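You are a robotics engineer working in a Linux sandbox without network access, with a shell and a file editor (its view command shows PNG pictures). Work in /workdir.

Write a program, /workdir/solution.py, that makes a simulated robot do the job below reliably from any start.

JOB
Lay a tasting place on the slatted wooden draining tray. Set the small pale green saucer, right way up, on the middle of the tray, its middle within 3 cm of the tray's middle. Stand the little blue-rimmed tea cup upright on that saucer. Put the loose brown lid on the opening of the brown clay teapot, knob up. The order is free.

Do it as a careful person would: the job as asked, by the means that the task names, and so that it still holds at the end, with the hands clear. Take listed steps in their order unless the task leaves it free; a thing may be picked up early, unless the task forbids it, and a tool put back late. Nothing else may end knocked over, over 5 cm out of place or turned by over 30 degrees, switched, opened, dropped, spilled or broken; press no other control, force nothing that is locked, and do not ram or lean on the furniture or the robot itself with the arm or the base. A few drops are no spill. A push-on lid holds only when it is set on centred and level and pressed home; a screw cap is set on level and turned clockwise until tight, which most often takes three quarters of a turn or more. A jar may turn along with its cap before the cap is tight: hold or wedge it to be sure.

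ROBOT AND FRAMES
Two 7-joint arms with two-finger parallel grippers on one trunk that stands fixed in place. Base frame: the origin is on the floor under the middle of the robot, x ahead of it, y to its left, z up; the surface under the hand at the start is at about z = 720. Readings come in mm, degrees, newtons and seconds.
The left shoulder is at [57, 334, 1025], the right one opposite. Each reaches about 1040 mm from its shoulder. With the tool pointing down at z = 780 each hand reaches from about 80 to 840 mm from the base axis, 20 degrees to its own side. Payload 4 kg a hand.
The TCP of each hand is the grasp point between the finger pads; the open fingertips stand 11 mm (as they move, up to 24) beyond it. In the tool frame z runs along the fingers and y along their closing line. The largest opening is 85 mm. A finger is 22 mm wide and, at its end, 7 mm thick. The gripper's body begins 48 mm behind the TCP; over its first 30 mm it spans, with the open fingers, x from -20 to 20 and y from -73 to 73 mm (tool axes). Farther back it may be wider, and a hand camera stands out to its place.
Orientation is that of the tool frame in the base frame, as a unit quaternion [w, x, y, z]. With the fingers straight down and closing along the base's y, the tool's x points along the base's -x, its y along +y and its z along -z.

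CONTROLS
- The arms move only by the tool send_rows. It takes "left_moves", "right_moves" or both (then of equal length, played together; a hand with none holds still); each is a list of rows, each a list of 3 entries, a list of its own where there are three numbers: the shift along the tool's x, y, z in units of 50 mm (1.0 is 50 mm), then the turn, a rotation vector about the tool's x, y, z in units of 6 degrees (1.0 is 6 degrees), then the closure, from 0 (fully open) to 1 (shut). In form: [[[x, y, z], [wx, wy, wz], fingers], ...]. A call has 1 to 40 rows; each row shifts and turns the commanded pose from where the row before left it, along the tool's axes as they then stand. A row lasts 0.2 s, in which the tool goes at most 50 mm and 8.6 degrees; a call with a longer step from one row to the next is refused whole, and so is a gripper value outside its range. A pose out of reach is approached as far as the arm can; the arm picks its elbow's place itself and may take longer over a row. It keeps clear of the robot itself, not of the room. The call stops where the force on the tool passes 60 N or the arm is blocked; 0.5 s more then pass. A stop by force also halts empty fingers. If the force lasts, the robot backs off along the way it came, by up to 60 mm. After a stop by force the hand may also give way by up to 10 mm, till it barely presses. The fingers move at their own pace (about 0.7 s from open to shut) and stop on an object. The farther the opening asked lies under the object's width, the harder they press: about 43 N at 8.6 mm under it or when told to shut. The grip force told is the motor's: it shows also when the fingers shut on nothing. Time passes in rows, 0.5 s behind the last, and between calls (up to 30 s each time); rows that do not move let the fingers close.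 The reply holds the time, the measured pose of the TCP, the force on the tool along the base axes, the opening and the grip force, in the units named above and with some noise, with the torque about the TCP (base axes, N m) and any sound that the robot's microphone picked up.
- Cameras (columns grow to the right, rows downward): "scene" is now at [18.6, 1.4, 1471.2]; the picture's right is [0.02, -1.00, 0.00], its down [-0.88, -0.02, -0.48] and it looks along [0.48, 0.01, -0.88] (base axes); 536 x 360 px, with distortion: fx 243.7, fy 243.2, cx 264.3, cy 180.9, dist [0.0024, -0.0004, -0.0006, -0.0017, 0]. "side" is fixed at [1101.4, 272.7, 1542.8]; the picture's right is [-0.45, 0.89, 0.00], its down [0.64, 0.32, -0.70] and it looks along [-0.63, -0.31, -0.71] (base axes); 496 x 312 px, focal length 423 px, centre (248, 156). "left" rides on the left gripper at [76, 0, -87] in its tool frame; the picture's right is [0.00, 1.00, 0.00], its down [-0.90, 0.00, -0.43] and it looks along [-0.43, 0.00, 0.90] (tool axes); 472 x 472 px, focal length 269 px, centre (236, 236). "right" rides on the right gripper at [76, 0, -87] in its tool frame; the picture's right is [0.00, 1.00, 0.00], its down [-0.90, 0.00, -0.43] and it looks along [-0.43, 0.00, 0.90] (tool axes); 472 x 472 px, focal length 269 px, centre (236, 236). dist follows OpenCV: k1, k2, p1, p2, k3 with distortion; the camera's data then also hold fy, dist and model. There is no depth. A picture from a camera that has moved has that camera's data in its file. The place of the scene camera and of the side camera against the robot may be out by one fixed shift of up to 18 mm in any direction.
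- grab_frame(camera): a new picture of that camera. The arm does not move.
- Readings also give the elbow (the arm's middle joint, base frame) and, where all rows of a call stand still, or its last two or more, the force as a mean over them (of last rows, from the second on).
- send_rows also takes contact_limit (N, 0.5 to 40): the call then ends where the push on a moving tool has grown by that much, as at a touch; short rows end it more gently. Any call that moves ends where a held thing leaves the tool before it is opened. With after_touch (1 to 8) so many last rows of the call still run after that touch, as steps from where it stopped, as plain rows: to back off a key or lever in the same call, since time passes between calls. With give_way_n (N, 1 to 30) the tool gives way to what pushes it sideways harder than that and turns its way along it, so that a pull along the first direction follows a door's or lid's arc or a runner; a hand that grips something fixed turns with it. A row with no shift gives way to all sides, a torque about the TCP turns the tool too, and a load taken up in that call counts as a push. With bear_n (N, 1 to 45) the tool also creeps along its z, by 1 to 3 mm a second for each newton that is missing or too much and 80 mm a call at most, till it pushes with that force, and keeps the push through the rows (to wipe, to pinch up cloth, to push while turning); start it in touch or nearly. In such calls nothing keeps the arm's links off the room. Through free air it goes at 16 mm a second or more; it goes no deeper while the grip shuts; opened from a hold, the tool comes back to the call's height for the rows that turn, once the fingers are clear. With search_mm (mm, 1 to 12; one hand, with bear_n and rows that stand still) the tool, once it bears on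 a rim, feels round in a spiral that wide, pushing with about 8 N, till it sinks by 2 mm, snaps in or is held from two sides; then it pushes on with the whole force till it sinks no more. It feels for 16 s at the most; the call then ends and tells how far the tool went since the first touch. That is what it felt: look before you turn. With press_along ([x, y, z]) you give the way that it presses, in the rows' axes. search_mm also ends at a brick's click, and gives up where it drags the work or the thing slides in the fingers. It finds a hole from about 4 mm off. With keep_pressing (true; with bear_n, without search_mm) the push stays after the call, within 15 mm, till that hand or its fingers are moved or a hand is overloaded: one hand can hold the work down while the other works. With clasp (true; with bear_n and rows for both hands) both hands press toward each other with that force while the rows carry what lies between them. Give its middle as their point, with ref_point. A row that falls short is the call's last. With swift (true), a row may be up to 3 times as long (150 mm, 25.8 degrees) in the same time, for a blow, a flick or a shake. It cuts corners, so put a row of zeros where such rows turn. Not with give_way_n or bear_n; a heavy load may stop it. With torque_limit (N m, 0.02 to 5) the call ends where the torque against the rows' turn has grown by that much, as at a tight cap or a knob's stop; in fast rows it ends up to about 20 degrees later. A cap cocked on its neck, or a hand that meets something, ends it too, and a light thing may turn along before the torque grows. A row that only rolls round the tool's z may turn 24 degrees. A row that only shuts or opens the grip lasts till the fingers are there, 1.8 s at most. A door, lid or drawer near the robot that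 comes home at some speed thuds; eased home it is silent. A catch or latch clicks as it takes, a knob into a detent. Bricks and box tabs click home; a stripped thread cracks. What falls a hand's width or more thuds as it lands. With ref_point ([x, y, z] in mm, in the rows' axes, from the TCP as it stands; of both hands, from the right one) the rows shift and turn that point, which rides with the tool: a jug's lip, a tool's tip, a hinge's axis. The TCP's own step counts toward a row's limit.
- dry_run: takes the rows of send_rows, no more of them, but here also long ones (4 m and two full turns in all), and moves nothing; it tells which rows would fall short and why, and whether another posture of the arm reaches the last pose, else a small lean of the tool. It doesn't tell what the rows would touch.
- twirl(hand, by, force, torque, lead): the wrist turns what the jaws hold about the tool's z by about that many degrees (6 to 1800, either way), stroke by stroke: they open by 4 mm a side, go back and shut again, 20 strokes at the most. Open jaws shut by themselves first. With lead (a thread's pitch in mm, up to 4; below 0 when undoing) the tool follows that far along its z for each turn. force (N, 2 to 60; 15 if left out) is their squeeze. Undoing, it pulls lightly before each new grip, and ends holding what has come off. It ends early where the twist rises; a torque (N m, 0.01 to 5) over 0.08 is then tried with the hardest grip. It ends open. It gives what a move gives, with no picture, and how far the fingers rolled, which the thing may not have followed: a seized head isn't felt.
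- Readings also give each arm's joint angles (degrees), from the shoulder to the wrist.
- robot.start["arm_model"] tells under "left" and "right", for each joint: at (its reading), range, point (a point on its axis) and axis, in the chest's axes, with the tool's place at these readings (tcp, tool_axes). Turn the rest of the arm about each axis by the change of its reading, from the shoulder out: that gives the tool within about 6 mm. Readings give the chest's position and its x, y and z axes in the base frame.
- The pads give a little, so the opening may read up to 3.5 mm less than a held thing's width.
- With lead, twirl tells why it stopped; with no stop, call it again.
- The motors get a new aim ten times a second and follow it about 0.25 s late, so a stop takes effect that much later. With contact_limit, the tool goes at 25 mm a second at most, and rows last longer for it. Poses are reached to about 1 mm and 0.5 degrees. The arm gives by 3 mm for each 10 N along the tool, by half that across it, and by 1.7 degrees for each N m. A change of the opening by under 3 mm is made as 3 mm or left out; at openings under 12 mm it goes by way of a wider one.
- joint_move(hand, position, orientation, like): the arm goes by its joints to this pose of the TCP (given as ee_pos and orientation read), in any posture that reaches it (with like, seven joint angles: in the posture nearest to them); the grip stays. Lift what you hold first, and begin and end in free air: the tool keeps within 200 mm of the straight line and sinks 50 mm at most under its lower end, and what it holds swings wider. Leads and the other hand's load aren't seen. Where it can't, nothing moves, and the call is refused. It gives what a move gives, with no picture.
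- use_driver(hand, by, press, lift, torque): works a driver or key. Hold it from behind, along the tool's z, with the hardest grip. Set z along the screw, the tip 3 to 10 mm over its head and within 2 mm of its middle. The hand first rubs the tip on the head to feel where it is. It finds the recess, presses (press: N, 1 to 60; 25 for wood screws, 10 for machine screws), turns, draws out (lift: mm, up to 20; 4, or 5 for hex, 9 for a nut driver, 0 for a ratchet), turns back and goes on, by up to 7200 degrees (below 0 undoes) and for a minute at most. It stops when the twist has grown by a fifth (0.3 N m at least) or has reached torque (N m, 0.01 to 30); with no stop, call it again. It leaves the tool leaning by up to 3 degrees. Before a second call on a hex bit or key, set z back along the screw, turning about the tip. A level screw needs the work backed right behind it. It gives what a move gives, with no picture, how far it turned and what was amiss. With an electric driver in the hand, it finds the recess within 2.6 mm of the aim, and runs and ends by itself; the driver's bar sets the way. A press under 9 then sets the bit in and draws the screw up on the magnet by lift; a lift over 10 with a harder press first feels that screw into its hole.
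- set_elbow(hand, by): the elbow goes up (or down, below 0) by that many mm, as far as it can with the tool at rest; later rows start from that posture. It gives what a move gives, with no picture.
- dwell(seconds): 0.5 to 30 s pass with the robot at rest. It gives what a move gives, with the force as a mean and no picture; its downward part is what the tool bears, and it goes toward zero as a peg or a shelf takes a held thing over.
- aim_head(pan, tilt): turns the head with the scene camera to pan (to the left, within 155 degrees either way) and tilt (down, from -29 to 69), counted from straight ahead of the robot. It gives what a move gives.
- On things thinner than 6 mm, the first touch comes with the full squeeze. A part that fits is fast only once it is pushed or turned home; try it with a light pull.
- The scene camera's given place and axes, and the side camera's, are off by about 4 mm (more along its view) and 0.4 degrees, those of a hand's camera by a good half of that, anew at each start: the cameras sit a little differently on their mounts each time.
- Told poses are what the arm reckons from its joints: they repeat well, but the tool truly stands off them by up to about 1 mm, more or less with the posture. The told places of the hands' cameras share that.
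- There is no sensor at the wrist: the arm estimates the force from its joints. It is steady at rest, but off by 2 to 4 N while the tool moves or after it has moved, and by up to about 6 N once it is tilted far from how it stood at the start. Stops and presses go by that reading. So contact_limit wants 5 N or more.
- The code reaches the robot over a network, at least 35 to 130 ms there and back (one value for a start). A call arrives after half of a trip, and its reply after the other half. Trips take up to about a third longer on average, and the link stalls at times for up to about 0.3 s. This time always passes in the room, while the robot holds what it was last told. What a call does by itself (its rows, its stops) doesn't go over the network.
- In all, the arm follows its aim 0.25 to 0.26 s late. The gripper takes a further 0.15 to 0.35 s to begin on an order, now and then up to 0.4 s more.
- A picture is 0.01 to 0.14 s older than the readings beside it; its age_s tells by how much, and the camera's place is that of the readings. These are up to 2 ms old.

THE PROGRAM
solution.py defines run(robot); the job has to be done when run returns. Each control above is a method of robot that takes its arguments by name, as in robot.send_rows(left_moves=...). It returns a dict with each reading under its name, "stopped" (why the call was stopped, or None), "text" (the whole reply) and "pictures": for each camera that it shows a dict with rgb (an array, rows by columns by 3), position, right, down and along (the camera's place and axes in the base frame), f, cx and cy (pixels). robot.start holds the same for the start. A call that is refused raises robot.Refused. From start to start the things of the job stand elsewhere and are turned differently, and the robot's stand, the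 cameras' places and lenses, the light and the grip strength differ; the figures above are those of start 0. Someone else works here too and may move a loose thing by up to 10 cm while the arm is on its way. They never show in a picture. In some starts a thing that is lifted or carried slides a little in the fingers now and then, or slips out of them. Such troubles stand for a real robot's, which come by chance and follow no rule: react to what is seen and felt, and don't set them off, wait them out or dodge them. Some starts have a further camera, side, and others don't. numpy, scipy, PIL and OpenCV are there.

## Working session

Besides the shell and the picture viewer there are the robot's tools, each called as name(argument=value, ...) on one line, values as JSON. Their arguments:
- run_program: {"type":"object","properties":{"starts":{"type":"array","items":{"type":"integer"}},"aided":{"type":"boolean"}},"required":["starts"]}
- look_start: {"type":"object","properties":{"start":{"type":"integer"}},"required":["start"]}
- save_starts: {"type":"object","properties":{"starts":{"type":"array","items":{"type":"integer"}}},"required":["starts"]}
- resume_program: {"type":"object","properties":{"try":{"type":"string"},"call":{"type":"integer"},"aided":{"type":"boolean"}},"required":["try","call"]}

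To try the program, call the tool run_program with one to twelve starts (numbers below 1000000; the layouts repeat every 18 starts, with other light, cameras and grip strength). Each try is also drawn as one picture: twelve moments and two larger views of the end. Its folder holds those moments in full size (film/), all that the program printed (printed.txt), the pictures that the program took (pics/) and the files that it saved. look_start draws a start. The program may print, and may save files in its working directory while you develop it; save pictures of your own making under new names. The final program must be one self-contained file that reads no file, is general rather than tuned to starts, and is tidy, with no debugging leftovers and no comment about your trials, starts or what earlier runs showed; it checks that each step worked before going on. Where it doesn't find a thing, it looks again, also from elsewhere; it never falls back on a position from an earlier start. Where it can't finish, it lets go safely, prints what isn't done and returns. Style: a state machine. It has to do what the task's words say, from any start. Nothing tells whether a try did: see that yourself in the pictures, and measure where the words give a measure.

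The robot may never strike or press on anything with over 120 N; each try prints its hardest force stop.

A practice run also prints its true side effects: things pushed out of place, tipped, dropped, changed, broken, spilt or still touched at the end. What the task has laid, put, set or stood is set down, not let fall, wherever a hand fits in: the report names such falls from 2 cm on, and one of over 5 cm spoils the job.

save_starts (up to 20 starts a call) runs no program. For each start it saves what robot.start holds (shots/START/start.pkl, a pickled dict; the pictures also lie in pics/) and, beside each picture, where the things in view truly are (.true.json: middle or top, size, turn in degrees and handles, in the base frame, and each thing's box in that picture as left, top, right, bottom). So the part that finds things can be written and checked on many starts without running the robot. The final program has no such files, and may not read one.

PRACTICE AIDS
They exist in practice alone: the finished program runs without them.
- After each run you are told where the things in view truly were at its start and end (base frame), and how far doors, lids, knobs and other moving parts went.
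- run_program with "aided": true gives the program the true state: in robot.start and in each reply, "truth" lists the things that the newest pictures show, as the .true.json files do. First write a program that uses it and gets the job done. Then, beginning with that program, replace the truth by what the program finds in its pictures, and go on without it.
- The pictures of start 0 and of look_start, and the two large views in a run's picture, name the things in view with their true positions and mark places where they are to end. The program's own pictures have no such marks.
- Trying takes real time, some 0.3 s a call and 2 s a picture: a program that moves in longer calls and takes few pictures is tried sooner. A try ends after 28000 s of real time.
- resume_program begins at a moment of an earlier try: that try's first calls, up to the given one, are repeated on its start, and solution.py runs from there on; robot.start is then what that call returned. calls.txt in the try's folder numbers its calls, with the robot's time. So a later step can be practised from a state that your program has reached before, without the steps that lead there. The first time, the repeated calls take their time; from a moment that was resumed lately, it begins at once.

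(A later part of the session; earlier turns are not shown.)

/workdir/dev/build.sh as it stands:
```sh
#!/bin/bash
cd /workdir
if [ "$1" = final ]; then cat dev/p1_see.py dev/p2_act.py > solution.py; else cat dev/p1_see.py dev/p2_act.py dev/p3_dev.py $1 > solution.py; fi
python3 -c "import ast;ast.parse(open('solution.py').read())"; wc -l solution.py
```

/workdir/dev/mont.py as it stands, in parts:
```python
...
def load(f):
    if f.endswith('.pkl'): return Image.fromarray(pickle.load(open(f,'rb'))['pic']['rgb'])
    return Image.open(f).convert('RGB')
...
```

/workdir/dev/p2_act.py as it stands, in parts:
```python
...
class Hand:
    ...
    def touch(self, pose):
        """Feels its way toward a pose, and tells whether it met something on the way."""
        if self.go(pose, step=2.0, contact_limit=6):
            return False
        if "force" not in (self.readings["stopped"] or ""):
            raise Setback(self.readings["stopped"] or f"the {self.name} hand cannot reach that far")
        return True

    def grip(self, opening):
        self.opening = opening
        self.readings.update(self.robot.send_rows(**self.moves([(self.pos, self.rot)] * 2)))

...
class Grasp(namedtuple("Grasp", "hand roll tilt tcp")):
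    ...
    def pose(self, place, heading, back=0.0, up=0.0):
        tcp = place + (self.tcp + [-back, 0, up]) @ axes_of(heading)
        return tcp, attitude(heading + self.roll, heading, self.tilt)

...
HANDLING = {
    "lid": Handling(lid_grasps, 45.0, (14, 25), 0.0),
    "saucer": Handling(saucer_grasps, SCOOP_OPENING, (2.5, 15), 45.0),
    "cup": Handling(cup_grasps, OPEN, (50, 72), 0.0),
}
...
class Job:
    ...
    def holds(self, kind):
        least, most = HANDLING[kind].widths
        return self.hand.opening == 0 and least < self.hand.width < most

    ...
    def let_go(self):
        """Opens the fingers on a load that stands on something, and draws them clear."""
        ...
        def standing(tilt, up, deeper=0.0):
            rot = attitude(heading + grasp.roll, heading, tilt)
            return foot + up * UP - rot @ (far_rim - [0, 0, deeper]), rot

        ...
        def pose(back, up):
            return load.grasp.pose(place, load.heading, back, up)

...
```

```bash
cd /workdir && cat dev/p2_act.py
```

```text
# ---------------------------------------------------------------- moving

OPEN = 85.0
FREE_AIR = TABLE + 165.0
EASY_POSTURE = [-22.0, 2.0, 5.0, 107.0, -8.0, 57.0, 31.0]


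class Setback(Exception):
    """A step did not work out."""


class Hand:
    """One arm with its gripper and camera."""

    def __init__(self, robot, readings, name):
        self.robot, self.readings, self.name = robot, readings, name
        self.side = 1 if name == "left" else -1
        self.shoulder = np.array([57.0, 334.0 * self.side, 1025.0])
        self.rest = (np.array([420.0, 470.0 * self.side, 1040.0]), leaning(0, 15))
        self.opening = OPEN
        self.cast = None

    @property
    def pos(self):
        return np.array(self.readings[self.name + "_ee_pos"], float)

    @property
    def rot(self):
        w, x, y, z = self.readings[self.name + "_orientation"]
        return Rotation.from_quat([x, y, z, w]).as_matrix()

    @property
    def width(self):
        return self.readings[self.name + "_width"]

    def is_at(self, pose):
        turn = Rotation.from_matrix(self.rot.T @ pose[1]).magnitude()
        return np.linalg.norm(self.pos - pose[0]) < 5 and turn < np.radians(3)

    def swing_and_yaw(self, rot):
        """Splits a rotation into a swing and a yaw, the yaw unwound as this wrist can turn."""
        axis = np.cross(-UP, rot[:, 2])
        sine = np.linalg.norm(axis)
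        swing = axis * (np.arctan2(sine, -rot[2, 2]) / sine if sine > 1e-9 else 1.0)
        yaw = heading_of((Rotation.from_rotvec(-swing).as_matrix() @ rot @ TOOL_DOWN)[:, 0])
        middle = 150 * self.side
        return swing, (yaw - middle + 180) % 360 - 180 + middle

    def waypoints(self, poses, step, turn):
        points = []
        for (start, rot0), (end, rot1) in zip([(self.pos, self.rot), *poses], poses):
            (swing0, yaw0), (swing1, yaw1) = self.swing_and_yaw(rot0), self.swing_and_yaw(rot1)
            angle = np.hypot(np.degrees(np.linalg.norm(swing1 - swing0)), yaw1 - yaw0)
            count = int(np.ceil(max(np.linalg.norm(end - start) / step, angle / turn, 1)))
            for share in np.arange(1, count + 1) / count:
                swing = Rotation.from_rotvec(swing0 + share * (swing1 - swing0)).as_matrix()
                points.append((start + share * (end - start), swing @ attitude(yaw0 + share * (yaw1 - yaw0))))
        return points

    def moves(self, points):
        """The rows that lead through these poses, as an argument for send_rows or dry_run."""
        rows = []
        for (start, rot0), (end, rot1) in zip([(self.pos, self.rot), *points], points):
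            shift = rot0.T @ (end - start) / 50
            turn = np.degrees(Rotation.from_matrix(rot0.T @ rot1).as_rotvec()) / 6
            rows.append([shift.tolist(), turn.tolist(), 1 - self.opening / OPEN])
        return {self.name + "_moves": rows}

    def go(self, *poses, step=40.0, turn=7.0, **limits):
        """Moves through the poses, and tells whether the hand got to the last."""
        points = self.waypoints(poses, step, turn)
        for first in range(0, len(points), 40):
            part = points[first:first + 40]
            self.readings.update(self.robot.send_rows(**self.moves(part), **limits))
            if self.readings["stopped"] or not self.is_at(part[-1]):
                return False
        return True

    def move(self, *poses, **options):
        if not self.go(*poses, **options):
            raise Setback(self.readings["stopped"] or f"the {self.name} hand cannot reach that far")

    def touch(self, pose):
        """Feels its way toward a pose, and tells whether it met something on the way."""
        if self.go(pose, step=2.0, contact_limit=6):
            return False
        if "force" not in (self.readings["stopped"] or ""):
            raise Setback(self.readings["stopped"] or f"the {self.name} hand cannot reach that far")
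        return True

    def grip(self, opening):
        self.opening = opening
        self.readings.update(self.robot.send_rows(**self.moves([(self.pos, self.rot)] * 2)))

    def raised(self, z):
        return at(self.pos, max(self.pos[2], z)), self.rot

    def unwind(self):
        """Goes to the resting pose by the joints, so that the arm is in an easy posture again."""
        self.go(self.raised(FREE_AIR + 60), step=25)
        x, y, z, w = Rotation.from_matrix(self.rest[1]).as_quat().tolist()
        self.readings.update(self.robot.joint_move(
            hand=self.name, position=self.rest[0].tolist(), orientation=[w, x, y, z], like=EASY_POSTURE))

    def fly(self, pose):
        """Takes the empty hand to a pose by way of free air."""
        over = (at(pose[0], max(pose[0][2], FREE_AIR)), pose[1])
        if not self.go(self.raised(FREE_AIR), over, pose):
            self.unwind()
            self.move(over, pose)

    def park(self):
        if not self.is_at(self.rest):
            self.fly(self.rest)

    def strain(self, pose):
        """Zero where the wrist is at an easy distance from the shoulder, rising steeply toward the limits."""
        reach = np.linalg.norm(pose[0] - 309.5 * pose[1][:, 2] - self.shoulder)
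        excess = max(0, (400 - reach) / 110, (reach - 660) / 55)
        return excess + 4 * max(0, excess - 0.6)

    def can_reach(self, *poses):
        try:
            return "fall short" not in self.robot.dry_run(**self.moves(self.waypoints(poses, 150, 30)[:40]))["text"]
        except self.robot.Refused:
            return False

    def view(self):
        picture = self.robot.grab_frame(camera=self.name)["pictures"][self.name]
        view = View(picture, (self.pos, self.rot), min(self.width, OPEN), self.cast)
        self.cast = view.cast
        return view


SCOOP_TILT, SCOOP_OPENING, SCOOP_RADIUS = 50.0, 20.0, 40.0
LID_SEAT, LID_PLUG, CUP_SEAT = 69.0, 7.0, 12.0


class Grasp(namedtuple("Grasp", "hand roll tilt tcp")):
    """A way to hold a thing. tcp leads from the thing's place to the TCP: ahead, left and up."""

    def pose(self, place, heading, back=0.0, up=0.0):
        tcp = place + (self.tcp + [-back, 0, up]) @ axes_of(heading)
        return tcp, attitude(heading + self.roll, heading, self.tilt)

    def heading(self, rot):
        return self.hand.swing_and_yaw(rot)[1] - self.roll

    def way(self, start, heading, end, end_heading, count):
        """Places and headings along a straight carry, turning the way that the wrist can."""
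        turns = [self.heading(self.pose(start, angle)[1]) for angle in (heading, end_heading)]
        return list(zip(np.linspace(start, end, count), np.linspace(*turns, count)))

    def held_place(self):
        """Where the held thing is, with the hand as it now stands."""
        return self.hand.pos - self.tcp @ axes_of(self.heading(self.hand.rot))

    def holding(self, place):
        """The same grasp, for a thing that is at this place with the hand as it now stands."""
        return self._replace(tcp=axes_of(self.heading(self.hand.rot)) @ (self.hand.pos - place))


def lid_grasps(hand):
    """By the knob, with the fingertips just clear of the dome. Each grasp comes with its cost."""
    for tilt in (0, 12, 24):
        past_knob = (9 - 11 * np.sin(np.radians(tilt))) / np.cos(np.radians(tilt))
        yield tilt / 30, Grasp(hand, 180, tilt, 35 * UP - (tip_length(18) - past_knob) * leaning(0, tilt)[:, 2])


def saucer_grasps(hand):
    """By the rim, as the saucer is wider than the gripper opens: one finger over it and one under it."""
    for roll in (-90, 90):
        rot = attitude(roll, 0, SCOOP_TILT)
        lower_tip = np.array([0, -np.sign(rot[2, 1]) * (SCOOP_OPENING / 2 + 7), tip_length(SCOOP_OPENING)])
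        yield 0.1 * (roll * hand.side < 0), Grasp(hand, roll, SCOOP_TILT, -SCOOP_RADIUS * bearing(0) - rot @ lower_tip)


def cup_grasps(hand):
    """Across the rim."""
    for tilt in (25, 15, 35):
        yield abs(tilt - 25) / 50, Grasp(hand, 180, tilt, 40 * UP)


# opening: of the fingers as they come. widths: what they read when they hold the thing.
# sag: how far the held thing hangs down.
Handling = namedtuple("Handling", "grasps opening widths sag")
HANDLING = {
    "lid": Handling(lid_grasps, 45.0, (14, 25), 0.0),
    "saucer": Handling(saucer_grasps, SCOOP_OPENING, (2.5, 15), 45.0),
    "cup": Handling(cup_grasps, OPEN, (50, 72), 0.0),
}


def gripper_balls(opening):
    """Balls (x, y, z, radius) in the tool frame that cover the gripper and its camera."""
    finger = ((opening / 2 + 3, tip_length(opening) - 10, 12), (opening / 2 + 10, -20, 16), (50, -60, 25))
    fingers = [(0, side * y, z, radius) for side in (-1, 1) for y, z, radius in finger]
    return np.array([*fingers, (0, 0, -110, 50), (0, 0, -190, 55), (*CAMERA, 35)])


# ---------------------------------------------------------------- the job

class State(Enum):
    SURVEY = auto()
    DECIDE = auto()
    PICK_LID = auto()
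    SEAT_LID = auto()
    PICK_SAUCER = auto()
    LAY_SAUCER = auto()
    PICK_CUP = auto()
    RIGHT_CUP = auto()
    STAND_CUP = auto()
    RECOVER = auto()
    REVIEW = auto()
    FINISH = auto()
    END = auto()


Step = namedtuple("Step", "first_state aim")
STEPS = {
    "lid": Step(State.PICK_LID, "the lid on the teapot"),
    "saucer": Step(State.PICK_SAUCER, "the saucer on the middle of the tray"),
    "cup": Step(State.PICK_CUP, "the cup on the saucer"),
}
AFTER_SETBACK = {State.RECOVER: State.DECIDE, State.REVIEW: State.FINISH, State.FINISH: State.END}
MOST_TRIES = 8
SAUCER_SLACK, CUP_SLACK, LID_SLACK = 22.0, 9.0, 2.0
LOOK_BACK = 67.0
MOUTH_OFFSET = 0.8  # The pot's opening shows that much farther ahead than it is.

# Over where the camera stands to look over the table, in two rounds.
STATIONS = [[(600, -100), (400, -250), (400, 250)],
            [(620, 300), (460, 470), (360, 30), (460, -470), (660, -300)]]

Load = namedtuple("Load", "kind grasp origin heading goal_heading")


class Job:
    """The state machine: each state is a method that does its part and returns the next state."""

    def __init__(self, robot):
        self.robot = robot
        readings = dict(robot.start)
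        self.left, self.right = Hand(robot, readings, "left"), Hand(robot, readings, "right")
        self.hand = self.right
        self.tray = None
        self.where = {}
        self.cup_home = None
        self.cup_mouth = None
        self.load = None
        self.scoop_headings = []
        self.done = set()
        self.tries = Counter()

    def run(self):
        state = State.SURVEY
        while state is not State.END:
            try:
                state = getattr(self, state.name.lower())()
            except (Setback, self.robot.Refused) as setback:
                print(f"{state.name}: {setback}")
                state = AFTER_SETBACK.get(state, State.RECOVER)
        for kind, step in STEPS.items():
            if kind not in self.done:
                print(f"Not done: {step.aim}.")

    # ---- looking

    def use(self, hand):
        """Makes room for this hand to work."""
        (self.left if hand is self.right else self.right).park()
        self.hand = hand
        return hand

    def look_down(self, spot, z):
        """A view from height z, as straight above the spot as an arm reaches."""
        options = []
        for hand in (self.left, self.right):
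            for heading in range(-60, 61, 30):
                for back in (0, 60, 120):
                    rot = leaning(heading, CAMERA_SLANT)
                    pose = (at(spot, z) - back * bearing(heading) - rot @ CAMERA, rot)
                    cost = (hand.strain(pose) + abs(heading) / 60 + back / 60
                            - spot[1] * hand.side / 1000 - 0.3 * (hand is self.hand))
                    options.append((cost, hand, pose))
        _, hand, pose = min(options, key=lambda option: option[0])
        self.use(hand).opening = OPEN
        hand.fly(pose)
        return hand.view()

    def floor_at(self, point):
        return TRAY_TOP if self.tray and self.tray.outside(point) < 0 else TABLE

    def spot(self, kind, views, region=WORKSPACE, ruled_out=()):
        """Notes where a thing stands if one of the views shows it; what is in easy reach comes first."""
        ruled_out = [(other, 40) for other in ruled_out]
        if kind == "lid" and "pot" in self.where:
            ruled_out.append((self.where["pot"], 75))
        best, mouth = Sighting(0.0, None), None
        for view in views:
            for floor in (TABLE, TRAY_TOP):
                for score, place in see_round(view, kind, floor, region):
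                    if (score > 0.4 and floor == self.floor_at(place)
                            and all(apart(place, other) > radius for other, radius in ruled_out)):
                        sighting = Sighting(score * ramp(place[0], 1200, 650), at(place, floor))
                        best = max(best, sighting, key=lambda s: s.score)
                lying = kind == "cup" and see_lying_cup(view, floor, region)
                if lying and floor == self.floor_at(lying[0]):
                    mouth = lying
        if kind == "cup":
            self.cup_mouth = mouth if best.score < 0.45 else None
            if self.cup_mouth:
                best = Sighting(1.0, at(mouth[0], self.floor_at(mouth[0])))
        if best.score:
            self.where[kind] = best.place
        return best.score > 0

    def spot_tray(self, views):
        score, tray = max(map(see_tray, views), key=lambda fit: fit[0])
        self.tray = tray if score > 0.55 else None

    def search(self, kinds, ruled_out=()):
        """Looks over the table, from more and more stations, till the tray and these things have shown."""
        for stations in STATIONS:
            views = [self.look_down(station, TABLE + 430) for station in stations]
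            if not self.tray:
                self.spot_tray(views)
            kinds = [kind for kind in kinds if not self.spot(kind, views, ruled_out=ruled_out)]
            if self.tray and not kinds:
                return

    def locate(self, kind):
        """Finds a thing from above, where it was last seen or else by a search; gives that view."""
        ruled_out = []
        for _ in range(4):
            if kind not in self.where:
                self.search([kind], ruled_out)
            if kind not in self.where:
                break
            last = self.where.pop(kind)
            view = self.look_down(last, last[2] + 300)
            if not self.spot(kind, [view], around(last, 220)):
                ruled_out.append(last)
            elif apart(self.where[kind], last) < 40:
                return view
        raise Setback(f"the {kind} is not to be seen")

    def locate_tray(self):
        """Finds the tray with all of it in view; gives that view."""
        for _ in range(3):
            if not self.tray:
                self.search([])
            if not self.tray:
                break
            last = self.tray.middle
            view = self.look_down(last - [125, 0, 0], TRAY_TOP + 390)
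< truncated lines 359-405 >
...eturn max(0, 30 - min(gaps)) / 20

    def headings(self, kind, grasp, place, ignored):
        """The headings at which the hand might hold the thing at this place, each with its cost."""
        hand = grasp.hand
        direct = heading_of(place - hand.shoulder)
        for turn in range(-120, 121, 15):
            low, high = grasp.pose(place, direct + turn), grasp.pose(place, direct + turn, 30, 70)
            cost = max(hand.strain(low), hand.strain(high)) + self.crowding(low, HANDLING[kind].opening, ignored)
            yield cost + abs(turn) / 150, direct + turn

    def choose_load(self, kind, goal, ignored=(), drawback=lambda grasp, heading: 0.0):
        """The easiest hand, grasp and headings with which the thing can be taken to its goal."""
        place, options = self.where[kind], []
        for hand in (self.left, self.right):
            for grasp_cost, grasp in HANDLING[kind].grasps(hand):
                starts = [(cost + drawback(grasp, heading), heading)
                          for cost, heading in self.headings(kind, grasp, place, [kind, *ignored])]
                ends = self.headings(kind, grasp, goal, [kind, *ignored])
                for (cost, heading), (goal_cost, goal_heading) in product(sorted(starts)[:5], sorted(ends)[:9]):
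                    way = grasp.way(place, heading, goal, goal_heading, 5)
                    poses = [grasp.pose(*stage, up=60) for stage in way]
                    cost += (grasp_cost + goal_cost + max(map(hand.strain, poses[1:-1]))
                             + abs(way[-1][1] - way[0][1]) / 600 + 0.1 * (hand is not self.hand))
                    options.append((cost, Load(kind, grasp, place, heading, goal_heading), poses))
        for _, load, poses in sorted(options, key=lambda option: option[0])[:40]:
            pose = load.grasp.pose
            if self.use(load.grasp.hand).can_reach(pose(place, load.heading, 50, 130), pose(place, load.heading),
                                                   *poses, pose(goal, load.goal_heading)):
                return load
        raise Setback(f"no hand can take the {kind} to its goal")

    # ---- handling

    def holds(self, kind):
        least, most = HANDLING[kind].widths
        return self.hand.opening == 0 and least < self.hand.width < most

    def check_hold(self, kind):
        if not self.holds(kind):
            raise Setback(f"the {kind} is not in the fingers")

    def take_from_above(self, load):
        """Looks from a step away, brings the fingers round the thing, looks again and grips it."""
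        kind, grasp, heading, hand = load.kind, load.grasp, load.heading, self.hand
        hand.opening = OPEN
        hand.fly(grasp.pose(load.origin, heading, LOOK_BACK, 65))
        place = at(self.measure(hand.view(), kind, load.origin, 25), load.origin[2])
        hand.opening = HANDLING[kind].opening
        hand.move(grasp.pose(place, heading, up=55), step=15)
        hand.move(grasp.pose(place, heading), step=5, contact_limit=10)
        self.measure(hand.view(), kind, place, 7)
        hand.grip(0)
        self.check_hold(kind)
        self.load = load._replace(grasp=grasp.holding(place), origin=place)

    def carry(self, end, heading):
        """Lifts the load and takes it to a place in the air, low over all that is in the way."""
        kind, grasp, hand = self.load.kind, self.load.grasp, self.hand
        start, poses = grasp.held_place(), []
        for point, angle in grasp.way(start, grasp.heading(hand.rot), end, heading, 2 + int(apart(start, end) / 25)):
            tops = [place[2] + SHAPES[other].top for other, place in self.where.items()
                    if other != kind and apart(point, place) < SHAPES[other].spread + 80]
            z = max([TRAY_TOP, *tops]) + 18 + HANDLING[kind].sag
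            poses.append(grasp.pose(at(point, z), angle))
        try:
            hand.move(poses[0], step=10)
            hand.move(*poses[1:-1], grasp.pose(end, heading), step=30, turn=6)
        finally:
            self.where[kind] = at(grasp.held_place(), self.floor_at(grasp.held_place()))
        self.check_hold(kind)

    def bring_near(self, goal, height):
        """Holds the load just short of the thing that it is to go on, and finds that thing past it."""
        heading = self.load.goal_heading
        for _ in range(3):
            last = self.where[goal]
            self.carry(last + height * UP - LOOK_BACK * bearing(heading), heading)
            view = self.hand.view()
            if not self.spot(goal, [view], around(last, 160)):
                break
            if apart(self.where[goal], last) < 8:
                return view
        raise Setback(f"the {goal} is not where it was")

    def lower(self, place, heading, hover):
        """Lowers the load till it touches, and tells how far above the place that was."""
        grasp, hand = self.load.grasp, self.hand
        above = grasp.pose(place, heading, up=hover)
        hand.move(hand.raised(above[0][2]), (at(above[0], max(above[0][2], hand.pos[2])), above[1]), above, step=12)
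        touched = hand.touch(grasp.pose(place, heading, up=-10))
        self.check_hold(self.load.kind)
        if not touched:
            raise Setback(f"nothing is under the {self.load.kind}")
        return grasp.held_place()[2] - place[2]

    def let_go(self):
        """Opens the fingers on a load that stands on something, and draws them clear."""
        (kind, grasp, *_), hand, self.load = self.load, self.hand, None
        self.where[kind] = place = grasp.held_place()
        heading = grasp.heading(hand.rot)
        hand.grip(HANDLING[kind].opening)
        if kind == "saucer":
            place = at(place, self.floor_at(place))
            hand.move(grasp.pose(place, heading, 5, 2), grasp.pose(place, heading, 35, 2), step=6)
        hand.move(hand.raised(hand.pos[2] + 60), step=15)

    def deepen_grip(self):
        """Stands the pinched saucer on its far rim, and slides the fingers farther down over it."""
        grasp, heading, hand = self.load.grasp, self.load.heading, self.hand
        far_rim = np.array([0, 18 * np.sign(hand.rot[2, 1]), 115.5])
        foot = at(hand.pos + hand.rot @ far_rim, grasp.held_place()[2])

        def standing(tilt, up, deeper=0.0):
            rot = attitude(heading + grasp.roll, heading, tilt)
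            return foot + up * UP - rot @ (far_rim - [0, 0, deeper]), rot

        rising = [standing(50, -5), standing(40, -3), standing(30, -1), standing(15, 0), standing(0, 1)]
        if not hand.can_reach(*rising):
            return
        hand.move(*rising, step=14, turn=5)
        self.check_hold("saucer")
        hand.touch(standing(0, -8))
        up = hand.pos[2] - standing(0, 0)[0][2]
        hand.grip(14)
        hand.go(standing(0, up, 18), step=4, contact_limit=10)
        hand.grip(0)
        self.check_hold("saucer")
        hand.move(standing(0, up + 10, 18), standing(25, up + 12, 18), standing(50, up + 15, 18), step=10, turn=5)

    # ---- the states

    def survey(self):
        for hand in (self.left, self.right):
            hand.unwind()
        self.search(["pot", "lid", "saucer", "cup"])
        self.cup_home = self.where.get("cup")
        return State.DECIDE

    def decide(self):
        for kind, step in STEPS.items():
            if kind in self.done or self.tries[kind] >= MOST_TRIES or (kind == "cup" and "saucer" not in self.done):
                continue
            self.tries[kind] += 1
            return step.first_state
        return State.REVIEW

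    def pick_lid(self):
        if "pot" not in self.where or self.tries["lid"] > 1:
            self.locate("pot")
        self.locate("lid")
        self.take_from_above(self.choose_load("lid", self.where["pot"] + LID_SEAT * UP, ["pot"]))
        return State.SEAT_LID

    def seat_lid(self):
        heading = self.load.goal_heading
        self.remeasure_lid(self.bring_near("pot", LID_SEAT + 38))
        seat = self.where["pot"] + LID_SEAT * UP - MOUTH_OFFSET * bearing(heading)
        if self.lower(seat, heading, 16) > LID_SLACK:
            self.feel_for_seat(seat, heading)
        self.let_go()
        self.verify("lid")
        return State.DECIDE

    def remeasure_lid(self, view):
        """Takes in how the closing fingers have moved the lid sideways."""
        grasp, rise = self.load.grasp, SHAPES["lid"].height * UP
        middle, share = trace(view, "lid", grasp.held_place() + rise)
        if share < 0.25:
            raise Setback("the lid hangs askew")
        sideways = grasp.holding(middle - rise).tcp[1]
        self.load = self.load._replace(grasp=grasp._replace(tcp=np.array([grasp.tcp[0], sideways, grasp.tcp[2]])))

    def feel_for_seat(self, seat, heading):
        """Feels how high the lid rests on the rim, then taps round, downhill, till it sinks by its plug's depth."""
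        for turn in (0, 30, 0):
            seated = self.lower(seat + 11 * bearing(heading + 90), heading, 20) - LID_PLUG
            spots, gaps = [seat, *(seat + 2.3 * bearing(turn + np.arange(0, 360, 60.0)))], []
            for spot in spots:
                gaps.append(self.lower(spot, heading, seated + LID_PLUG + 5))
                if gaps[-1] < seated + LID_SLACK:
                    return
            seat = spots[np.argmin(gaps)]
        raise Setback("the lid does not sink into the opening")

    def pick_saucer(self):
        if self.verify("saucer"):
            return State.DECIDE
        view = self.locate("saucer")
        place = self.where["saucer"]

        def drawback(grasp, heading):
            track = place - np.arange(55.0, 85.0, 3.0)[:, None] * bearing(heading)
            off_table = 1 - bare_share(view, track) if place[2] == TABLE else 0
            regrip = (place + 30 * bearing(heading) + 116 * UP, attitude(heading + grasp.roll))
            repeats = sum(bearing(heading) @ bearing(old) > 0.93 for old in self.scoop_headings)
            return 2 * off_table + grasp.hand.strain(regrip) + 0.3 * repeats

        load = self.choose_load("saucer", self.tray.middle, drawback=drawback)
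        self.scoop_headings.append(load.heading)
        hand = self.hand

        def pose(back, up):
            return load.grasp.pose(place, load.heading, back, up)

        hand.opening = SCOOP_OPENING
        hand.fly(pose(35, 70))
        hand.move(pose(25, 18), step=20)
        touched = hand.touch(pose(25, -7))
        level = hand.pos[2] - pose(0, 0)[0][2]
        if not touched or level > 3:
            raise Setback("the fingertip does not meet the table beside the saucer")
        hand.move(pose(25, level + 0.5))
        if not saucer_shows(hand.view(), place):
            raise Setback("the saucer is not where it was")
        if not hand.go(pose(-5, level + 0.3), step=3, contact_limit=15):
            hand.move(hand.raised(hand.pos[2] + 1.5))
            hand.go(pose(-5, level + 1), step=3, contact_limit=15)
        hand.grip(0)
        self.check_hold("saucer")
        self.load = load
        self.deepen_grip()
        return State.LAY_SAUCER

    def lay_saucer(self):
        goal, heading = self.tray.middle, self.load.goal_heading
        self.carry(goal + 60 * UP, heading)
        self.hand.touch(self.load.grasp.pose(goal, heading, up=2))
        self.let_go()
        self.verify("saucer")
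        return State.DECIDE

    def pick_cup(self):
        self.locate("cup")
        if self.cup_mouth:
            return State.RIGHT_CUP
        self.take_from_above(self.choose_load("cup", self.where["saucer"] + CUP_SEAT * UP, ["saucer"]))
        return State.STAND_CUP

    def right_cup(self):
        """Grips a cup that has fallen on its side across its rim, and turns it up about that grip."""
        mouth, heading = self.cup_mouth
        place, options = self.where["cup"], []
        for hand in (self.left, self.right):
            for roll, tilts in ((180, (45, 35)), (0, (25, 15))):
                for tilt in tilts:
                    grasp = Grasp(hand, roll, tilt, 40 * UP)
                    lying = (mouth - 2 * bearing(heading), attitude(heading + roll, heading, tilt - LYING_TILT))
                    poses = [lying, grasp.pose(place, heading, up=18)]
                    cost = sum(hand.strain(pose) + self.crowding(pose, OPEN, ["cup", "saucer"]) for pose in poses)
                    options.append((cost + 0.1 * (hand is not self.hand), grasp, *poses))
        for _, grasp, lying, upright in sorted(options, key=lambda option: option[0]):
            hand, above = self.use(grasp.hand), (lying[0] + 55 * UP, lying[1])
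            if hand.can_reach((at(mouth, FREE_AIR), lying[1]), lying, upright):
                break
        else:
            raise Setback("no hand can stand the cup up")
        hand.opening = OPEN
        hand.fly(above)
        hand.move(lying, step=5, contact_limit=10)
        hand.grip(0)
        self.check_hold("cup")
        self.load = Load("cup", grasp, place, heading, heading)
        hand.move((upright[0], lying[1]), upright, step=10, turn=5)
        self.lower(place, heading, 12)
        self.let_go()
        return State.PICK_CUP

    def stand_cup(self):
        laid, heading = self.where["saucer"], self.load.goal_heading
        self.done.discard("saucer")
        view = self.bring_near("saucer", CUP_SEAT + 30)
        if apart(self.where["saucer"], laid) > 15:
            raise Setback("the saucer has been moved")
        self.done.add("saucer")
        held = self.load.grasp.held_place()
        self.load = self.load._replace(grasp=self.load.grasp.holding(at(self.measure(view, "cup", held, 12), held[2])))
        seat = self.where["saucer"] + CUP_SEAT * UP
        if self.lower(seat, heading, 12) > 6:
            raise Setback("the cup meets something above the saucer")
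        self.let_go()
        self.verify("cup")
        return State.DECIDE

    def recover(self):
        """Puts back what the hand still holds, and takes the hand up out of the way."""
        hand, load = self.hand, self.load
        if load and self.holds(load.kind):
            try:
                self.carry(load.origin + (30 + HANDLING[load.kind].sag) * UP, load.heading)
            except Setback as setback:
                print(f"{State.RECOVER.name}: {setback}")
        if load and self.holds(load.kind):
            place = load.grasp.held_place()
            hand.touch(load.grasp.pose(at(place, self.floor_at(place)), load.grasp.heading(hand.rot), up=-6))
            self.let_go()
        self.load = None
        if hand.opening == 0:
            hand.grip(min(OPEN, hand.width + 20))
        hand.go((hand.pos - 40 * hand.rot[:, 2], hand.rot), step=10)
        return State.DECIDE

    def review(self):
        lapsed = [kind for kind in STEPS if kind in self.done and not self.verify(kind)]
        return State.DECIDE if lapsed else State.FINISH

    def finish(self):
        for hand in (self.left, self.right):
            hand.park()
        return State.END


def run(robot):
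    Job(robot).run()
```

```bash
cd /workdir && cat dev/p3_dev.py dev/lg.sh dev/mont.py dev/x_lidoff.py dev/x_scoop.py
```

```text
# ======== DEV ONLY
import pickle, builtins, traceback, time
np.set_printoptions(precision=1, suppress=True, linewidth=200)
LOG = open('log.txt', 'w')
def log(*a): builtins.print(*a, file=LOG, flush=True)
def print(*a): builtins.print(*a); log('PRINT', *a)
TRUTH = {}; CUR = {'state': 'init', 'n': 0, 'calls': 0}
NAMES = {'lid': 'teapot lid', 'pot': 'clay teapot', 'cup': 'tea cup', 'saucer': 'saucer'}
def tr(k):
    t = TRUTH.get(NAMES[k]); return t and (t['centre'], t['tilt'])
class Spy:
    def __init__(s, r): s.r = r; s.start = r.start; s.Refused = r.Refused; s.last = r.start; s.note(r.start)
    def note(s, rep):
        for t in rep.get('truth') or []: TRUTH[t['name']] = t
    def __getattr__(s, name):
        def call(**k):
            rep = getattr(s.r, name)(**k); CUR['calls'] += 1; s.note(rep)
            if name == 'grab_frame':
                CUR['n'] += 1; cam = k['camera']; f = '%02d_%s.pkl' % (CUR['n'], CUR['state'])
                seen = [t['name'] for t in rep.get('truth') or []]
                pickle.dump({'pic': rep['pictures'][cam], 'truth': dict(TRUTH), 'seen': seen, 'cam': cam, 'read': {a: v for a, v in s.last.items() if a not in ('pictures', 'truth', 'arm_model')}}, open(f, 'wb'))
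                log('  PIC', CUR['calls'], f, cam, [(a, tr(a)) for a in NAMES if NAMES[a] in seen])
            elif name == 'dry_run':
                if 'fall short' in rep['text']: log('  dry', rep['text'][:200])
            else:
                s.last = rep; h = k.get('hand') or ('left' if 'left_moves' in k else 'right')
                extra = [l for l in rep['text'].split('\n') if 'out of reach' in l or 'sound' in l or 'heard' in l]
                log('  %d %s %s t%.0f' % (CUR['calls'], name[:4], h, rep['t']), rep[h + '_ee_pos'], 'F', rep[h + '_ft_force'], 'w', rep[h + '_width'], 'n', len(k.get(h + '_moves', [])), (rep['stopped'] or '')[:100], *extra)
            return rep
        return call
def wrap(name, show):
    f = getattr(Job, name)
    def g(self, *a, **k):
        r = f(self, *a, **k); show(self, a, r); return r
    setattr(Job, name, g)
def wrap_state(name):
    f = getattr(Job, name)
    def g(self):
        CUR['state'] = name; log('STATE', name, 'call', CUR['calls']); return f(self)
    setattr(Job, name, g)
for _s in State:
    if _s is not State.END: wrap_state(_s.name.lower())
wrap('spot', lambda s, a, r: log('  SPOT', a[0], r, s.where.get(a[0]), tr(a[0]), s.cup_mouth if a[0] == 'cup' else ''))
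wrap('spot_tray', lambda s, a, r: log('  TRAY', s.tray, TRUTH.get('slatted tea tray', {}).get('centre')))
wrap('measure', lambda s, a, r: log('  MEAS', a[1], r, 'exp', a[2], tr(a[1])))
wrap('choose_load', lambda s, a, r: log('  LOAD', r.kind, r.grasp.hand.name, 'roll', r.grasp.roll, 'tilt', r.grasp.tilt, 'hd %.0f %.0f' % (r.heading, r.goal_heading)))
wrap('lower', lambda s, a, r: log('  GAP', s.load.kind, '%.1f' % r, 'xyerr', (s.load.grasp.held_place() - a[0])[:2]))
wrap('remeasure_lid', lambda s, a, r: log('  INHAND', s.load.grasp.tcp))
wrap('verify', lambda s, a, r: log('  VERIFY', a[0], r))
def run(robot):
    t0 = time.process_time()
    try: Job(Spy(robot)).run()
    except Exception:
        log(traceback.format_exc()); raise
    log('CPU', time.process_time() - t0)
#!/bin/bash
# compact log
sed -e "s/\[('lid', //; s/('pot', /P/; s/('cup', /C/; s/('saucer', /S/; s/\.0\b//g; s/stopped in row/STOP/; s/: the force on the tool changed.*/ force/; s/ (right hand)//; s/ (left hand)//; s/ send / /" $1/log.txt | cut -c1-${2:-200}
import sys,pickle
from PIL import Image
import numpy as np
def load(f):
    if f.endswith('.pkl'): return Image.fromarray(pickle.load(open(f,'rb'))['pic']['rgb'])
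    return Image.open(f).convert('RGB')
out,cols,scale=sys.argv[1],int(sys.argv[2]),float(sys.argv[3])
ims=[load(f) for f in sys.argv[4:]]
ims=[i.resize((int(i.width*scale),int(i.height*scale)),Image.LANCZOS) for i in ims]
w=max(i.width for i in ims);h=max(i.height for i in ims)
W=Image.new('RGB',(w*cols,h*((len(ims)+cols-1)//cols)))
for k,i in enumerate(ims): W.paste(i,((k%cols)*w,(k//cols)*h))
W.save(out)


# dev: aim the lid off by some mm, to try the feeling
_rl = Job.remeasure_lid
def _off(self, view):
    _rl(self, view)
    rng = np.random.default_rng(int(self.robot.start['left_ee_pos'][0] * 10))
    d = rng.uniform(2.0, 4.0) * bearing(rng.uniform(0, 360)); log('  OFFSET', d)
    self.load = self.load._replace(grasp=self.load.grasp._replace(tcp=self.load.grasp.tcp + d))
Job.remeasure_lid = _off


# dev: saucer only, scoop again and again
for _k in ('lid', 'cup'): del STEPS[_k]
MOST_TRIES = 6
_ps = Job.pick_saucer
def _pick(self):
    log('VARIANT', 0); self.scoop_headings = []
    return _ps(self)
Job.pick_saucer = _pick
Job.saucer_is_on = lambda self: False
Job.lay_saucer = lambda self: State.RECOVER
```

```bash
cd /workdir && sed -n 355,410p dev/p2_act.py; ls runs | tail -30; dev/lg.sh runs/017_start16 | head -50
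```

```text
            if not self.tray:
                break
            last = self.tray.middle
            view = self.look_down(last - [125, 0, 0], TRAY_TOP + 390)
            self.spot_tray([view])
            if self.tray and apart(self.tray.middle, last) < 40:
                return view
        raise Setback("the tray is not to be seen")

    def measure(self, view, kind, expected, within):
        """The place of a thing that should show near the expected one."""
        for score, place in see_round(view, kind, expected[2], around(expected, within + 10)):
            if score > 0.2 and apart(place, expected) < within:
                return place
        raise Setback(f"the {kind} is not where it was")

    def lid_is_on(self):
        pot = self.where["pot"]
        return mouth_is_covered(self.look_down(pot, pot[2] + 310), pot)

    def saucer_is_on(self):
        view = self.locate_tray()
        return (self.spot("saucer", [view], around(self.tray.middle, 120))
                and apart(self.where["saucer"], self.tray.middle) < SAUCER_SLACK)

    def cup_is_on(self):
        last = self.where["saucer"]
        view = self.look_down(last, last[2] + 280)
        return (all([self.spot(kind, [view], around(last, 120)) for kind in ("saucer", "cup")])
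                and not self.cup_mouth and apart(self.where["cup"], self.where["saucer"]) < CUP_SLACK)

    def verify(self, kind):
        """Looks whether a step of the job holds, and keeps count of it."""
        self.done.discard(kind)
        if getattr(self, kind + "_is_on")():
            self.done.add(kind)
        return kind in self.done

    # ---- planning

    def crowding(self, pose, opening, ignored):
        """Zero where the gripper has room at this pose, over one where it would touch something."""
        gaps = [np.inf]
        for *offset, radius in gripper_balls(opening):
            ball = pose[0] + pose[1] @ offset
            things = [(apart(ball, place) - SHAPES[kind].spread, place[2] + SHAPES[kind].top)
                      for kind, place in self.where.items() if kind not in ignored]
            if self.tray and self.floor_at(pose[0]) == TABLE:
                things.append((self.tray.outside(ball), TRAY_TOP))
            gaps += [np.hypot(max(aside, 0), max(ball[2] - top, 0)) - radius for aside, top in things]
        return max(0, 30 - min(gaps)) / 20

    def headings(self, kind, grasp, place, ignored):
        """The headings at which the hand might hold the thing at this place, each with its cost."""
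        hand = grasp.hand
        direct = heading_of(place - hand.shoulder)
013_start17
013_start35
013_start8
013_start9
014_start1
014_start11
014_start17
014_start6
014_start8
014_start9
015_start1
015_start11
015_start17
015_start21
015_start25
015_start6
015_start8
015_start9
016_start1
016_start10
016_start11
016_start16
016_start4
016_start8
017_start1
017_start11
017_start16
017_start20
017_start23
017_start8
STATE survey call 0
  1 left t1 [482.8, 249.4, 1024.7] F [-0.4, -0.3, 0.7] w 85.1 n 1 
  2 join left t8 [419.8, 470.1, 1040.3] F [-0.7, 0.7, -0.1] w 85.1 n 0 
  3 right t9 [515.1, -173.2, 1008.4] F [0.9, 0.2, -1.2] w 85.1 n 1 
  4 join right t15 [419.4, -469.6, 1039.8] F [0.9, 1.1, 0.2] w 85.1 n 0 
  5 right t18 [569.3, -100.4, 1039.6] F [1.7, 0.6, 0.3] w 85.1 n 12 
  PIC 6 01_survey.pkl right ([655, 183, 740], 0)), P([723, 436, 760], 0)), C([491, 62, 741], 0)), S([480, -278, 726], 0))]
  7 right t21 [368.1, -250.7, 1038.4] F [3.1, 1, -1] w 85.1 n 9 
  PIC 8 02_survey.pkl right ([655, 183, 740], 0)), P([723, 436, 760], 0)), C([491, 62, 741], 0)), S([480, -278, 726], 0))]
  9 right t23 [419.4, -471.3, 1039.7] F [1.1, 2, -0.1] w 85.1 n 8 
  10 left t25 [367.5, 249.9, 1039.8] F [-0.4, -0.6, -1] w 85.1 n 8 
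  PIC 11 03_survey.pkl left ([655, 183, 740], 0)), P([723, 436, 760], 0)), C([491, 62, 741], 0)), S([480, -278, 726], 0))]
  TRAY Tray(middle=array([ 710., -100.,  755.]), yaw=0) [710, -100, 737]
  SPOT pot False None ([723, 436, 760], 0) 
  SPOT lid True [647.9 185.4 720. ] ([655, 183, 740], 0) 
  SPOT saucer True [ 478.4 -278.8  720. ] ([480, -278, 726], 0) 
  SPOT cup True [490.8  61.6 720. ] ([491, 62, 741], 0) None
  12 left t30 [588.8, 299.7, 1038.5] F [-0.8, -0.8, -1] w 85.1 n 8 
  PIC 13 04_survey.pkl left ([655, 183, 740], 0)), P([723, 436, 760], 0)), C([491, 62, 741], 0)), S([480, -278, 726], 0))]
  14 left t32 [427.8, 469.7, 1040.5] F [-0.5, -0.3, -1.9] w 85.1 n 8 
  PIC 15 05_survey.pkl left ([655, 183, 740], 0)), P([723, 436, 760], 0)), C([491, 62, 741], 0)), S([480, -278, 726], 0))]
  16 left t36 [328.6, 29.5, 1038.6] F [-0.3, 0.8, 0.1] w 85.1 n 14 
  PIC 17 06_survey.pkl left ([655, 183, 740], 0)), P([723, 436, 760], 0)), C([491, 62, 741], 0)), S([480, -278, 726], 0))]
  18 left t39 [419.5, 470.2, 1040.3] F [0.3, -0.6, 1.6] w 85.1 n 14 
  19 right t41 [427.5, -470, 1038.7] F [1.5, 0.9, -0.1] w 85.1 n 4 
  PIC 20 07_survey.pkl right ([655, 183, 740], 0)), P([723, 436, 760], 0)), C([491, 62, 741], 0)), S([480, -278, 726], 0))]
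  21 right t43 [629.1, -300.2, 1039] F [1.8, 0.2, 0.8] w 85.1 n 9 
  PIC 22 08_survey.pkl right ([655, 183, 740], 0)), P([723, 436, 760], 0)), C([491, 62, 741], 0)), S([480, -278, 726], 0))]
  SPOT pot True [718.  434.4 720. ] ([723, 436, 760], 0) 
STATE decide call 22
VARIANT 0
STATE pick_saucer call 22
  VERIFY saucer False
  23 right t46 [450.1, -263.1, 910] F [3.3, 0.9, -0.1] w 85.1 n 8 
  PIC 24 09_pick_saucer.pkl right ([655, 183, 740], 0)), P([723, 436, 760], 0)), C([491, 62, 741], 0)), S([480, -278, 726], 0))]
  SPOT saucer True [ 477.9 -279.1  720. ] ([480, -278, 726], 0) 
  LOAD saucer right roll -90 tilt 50 hd 82 35
  26 right t55 [466.9, -360.4, 817.8] F [1.6, 1.9, 3] w 19.8 n 34 
  27 right t56 [467.9, -351.9, 766.4] F [1.5, 2.2, 1.9] w 19.8 n 3 
  28 right t59 [468.1, -350.7, 748] F [2.8, 2.4, 3.4] w 19.8 n 13 STOP 13 force
  29 right t60 [468, -350.9, 748.1] F [2.4, 2.2, 1.5] w 19.8 n 1 
  PIC 30 10_pick_saucer.pkl right ([655, 183, 740], 0)), P([723, 436, 760], 0)), C([491, 62, 741], 0)), S([491, -186, 726], 0))]
PRINT PICK_SAUCER: the saucer is not where it was
STATE recover call 30
  31 right t62 [464.7, -381.9, 774.2] F [3, 2.1, 0.2] w 19.8 n 4 
STATE decide call 31
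VARIANT 0
STATE pick_saucer call 31
  VERIFY saucer False
  32 right t69 [449.5, -262.5, 908.8] F [0.9, 0.4, -0.8] w 85.1 n 35 
```

```bash
cd /workdir && python3 - <<'E'
import re
p='dev/p2_act.py'; s=open(p).read()
s=s.replace("touched = hand.touch(pose(25, -7))","touched = hand.touch(pose(25, -12))")
s=s.replace("hand.touch(standing(0, -8))","hand.touch(standing(0, -10))")
s=s.replace("""        self.done = set()
        self.tries""","""        self.fallen = set()
        self.done = set()
        self.tries""")
s=s.replace('''        """Looks whether a step of the job holds, and keeps count of it."""
        self.done.discard(kind)
        if getattr(self, kind + "_is_on")():''','''        """Looks whether a step of the job holds. A thing that fell has to be set down anew, wherever it lies."""
        self.done.discard(kind)
        if kind not in self.fallen and getattr(self, kind + "_is_on")():''')
s=s.replace("""        heading = grasp.heading(hand.rot)
        hand.grip(HANDLING[kind].opening)
""","""        self.fallen.discard(kind)
        heading = grasp.heading(hand.rot)
        hand.grip(HANDLING[kind].opening)
""")
s=s.replace("""            self.let_go()
        self.load = None
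""","""            self.let_go()
        elif load:
            self.fallen.add(load.kind)
        self.load = None
""")
open(p,'w').write(s)
E
dev/build.sh
```

```text
1112 solution.py
```

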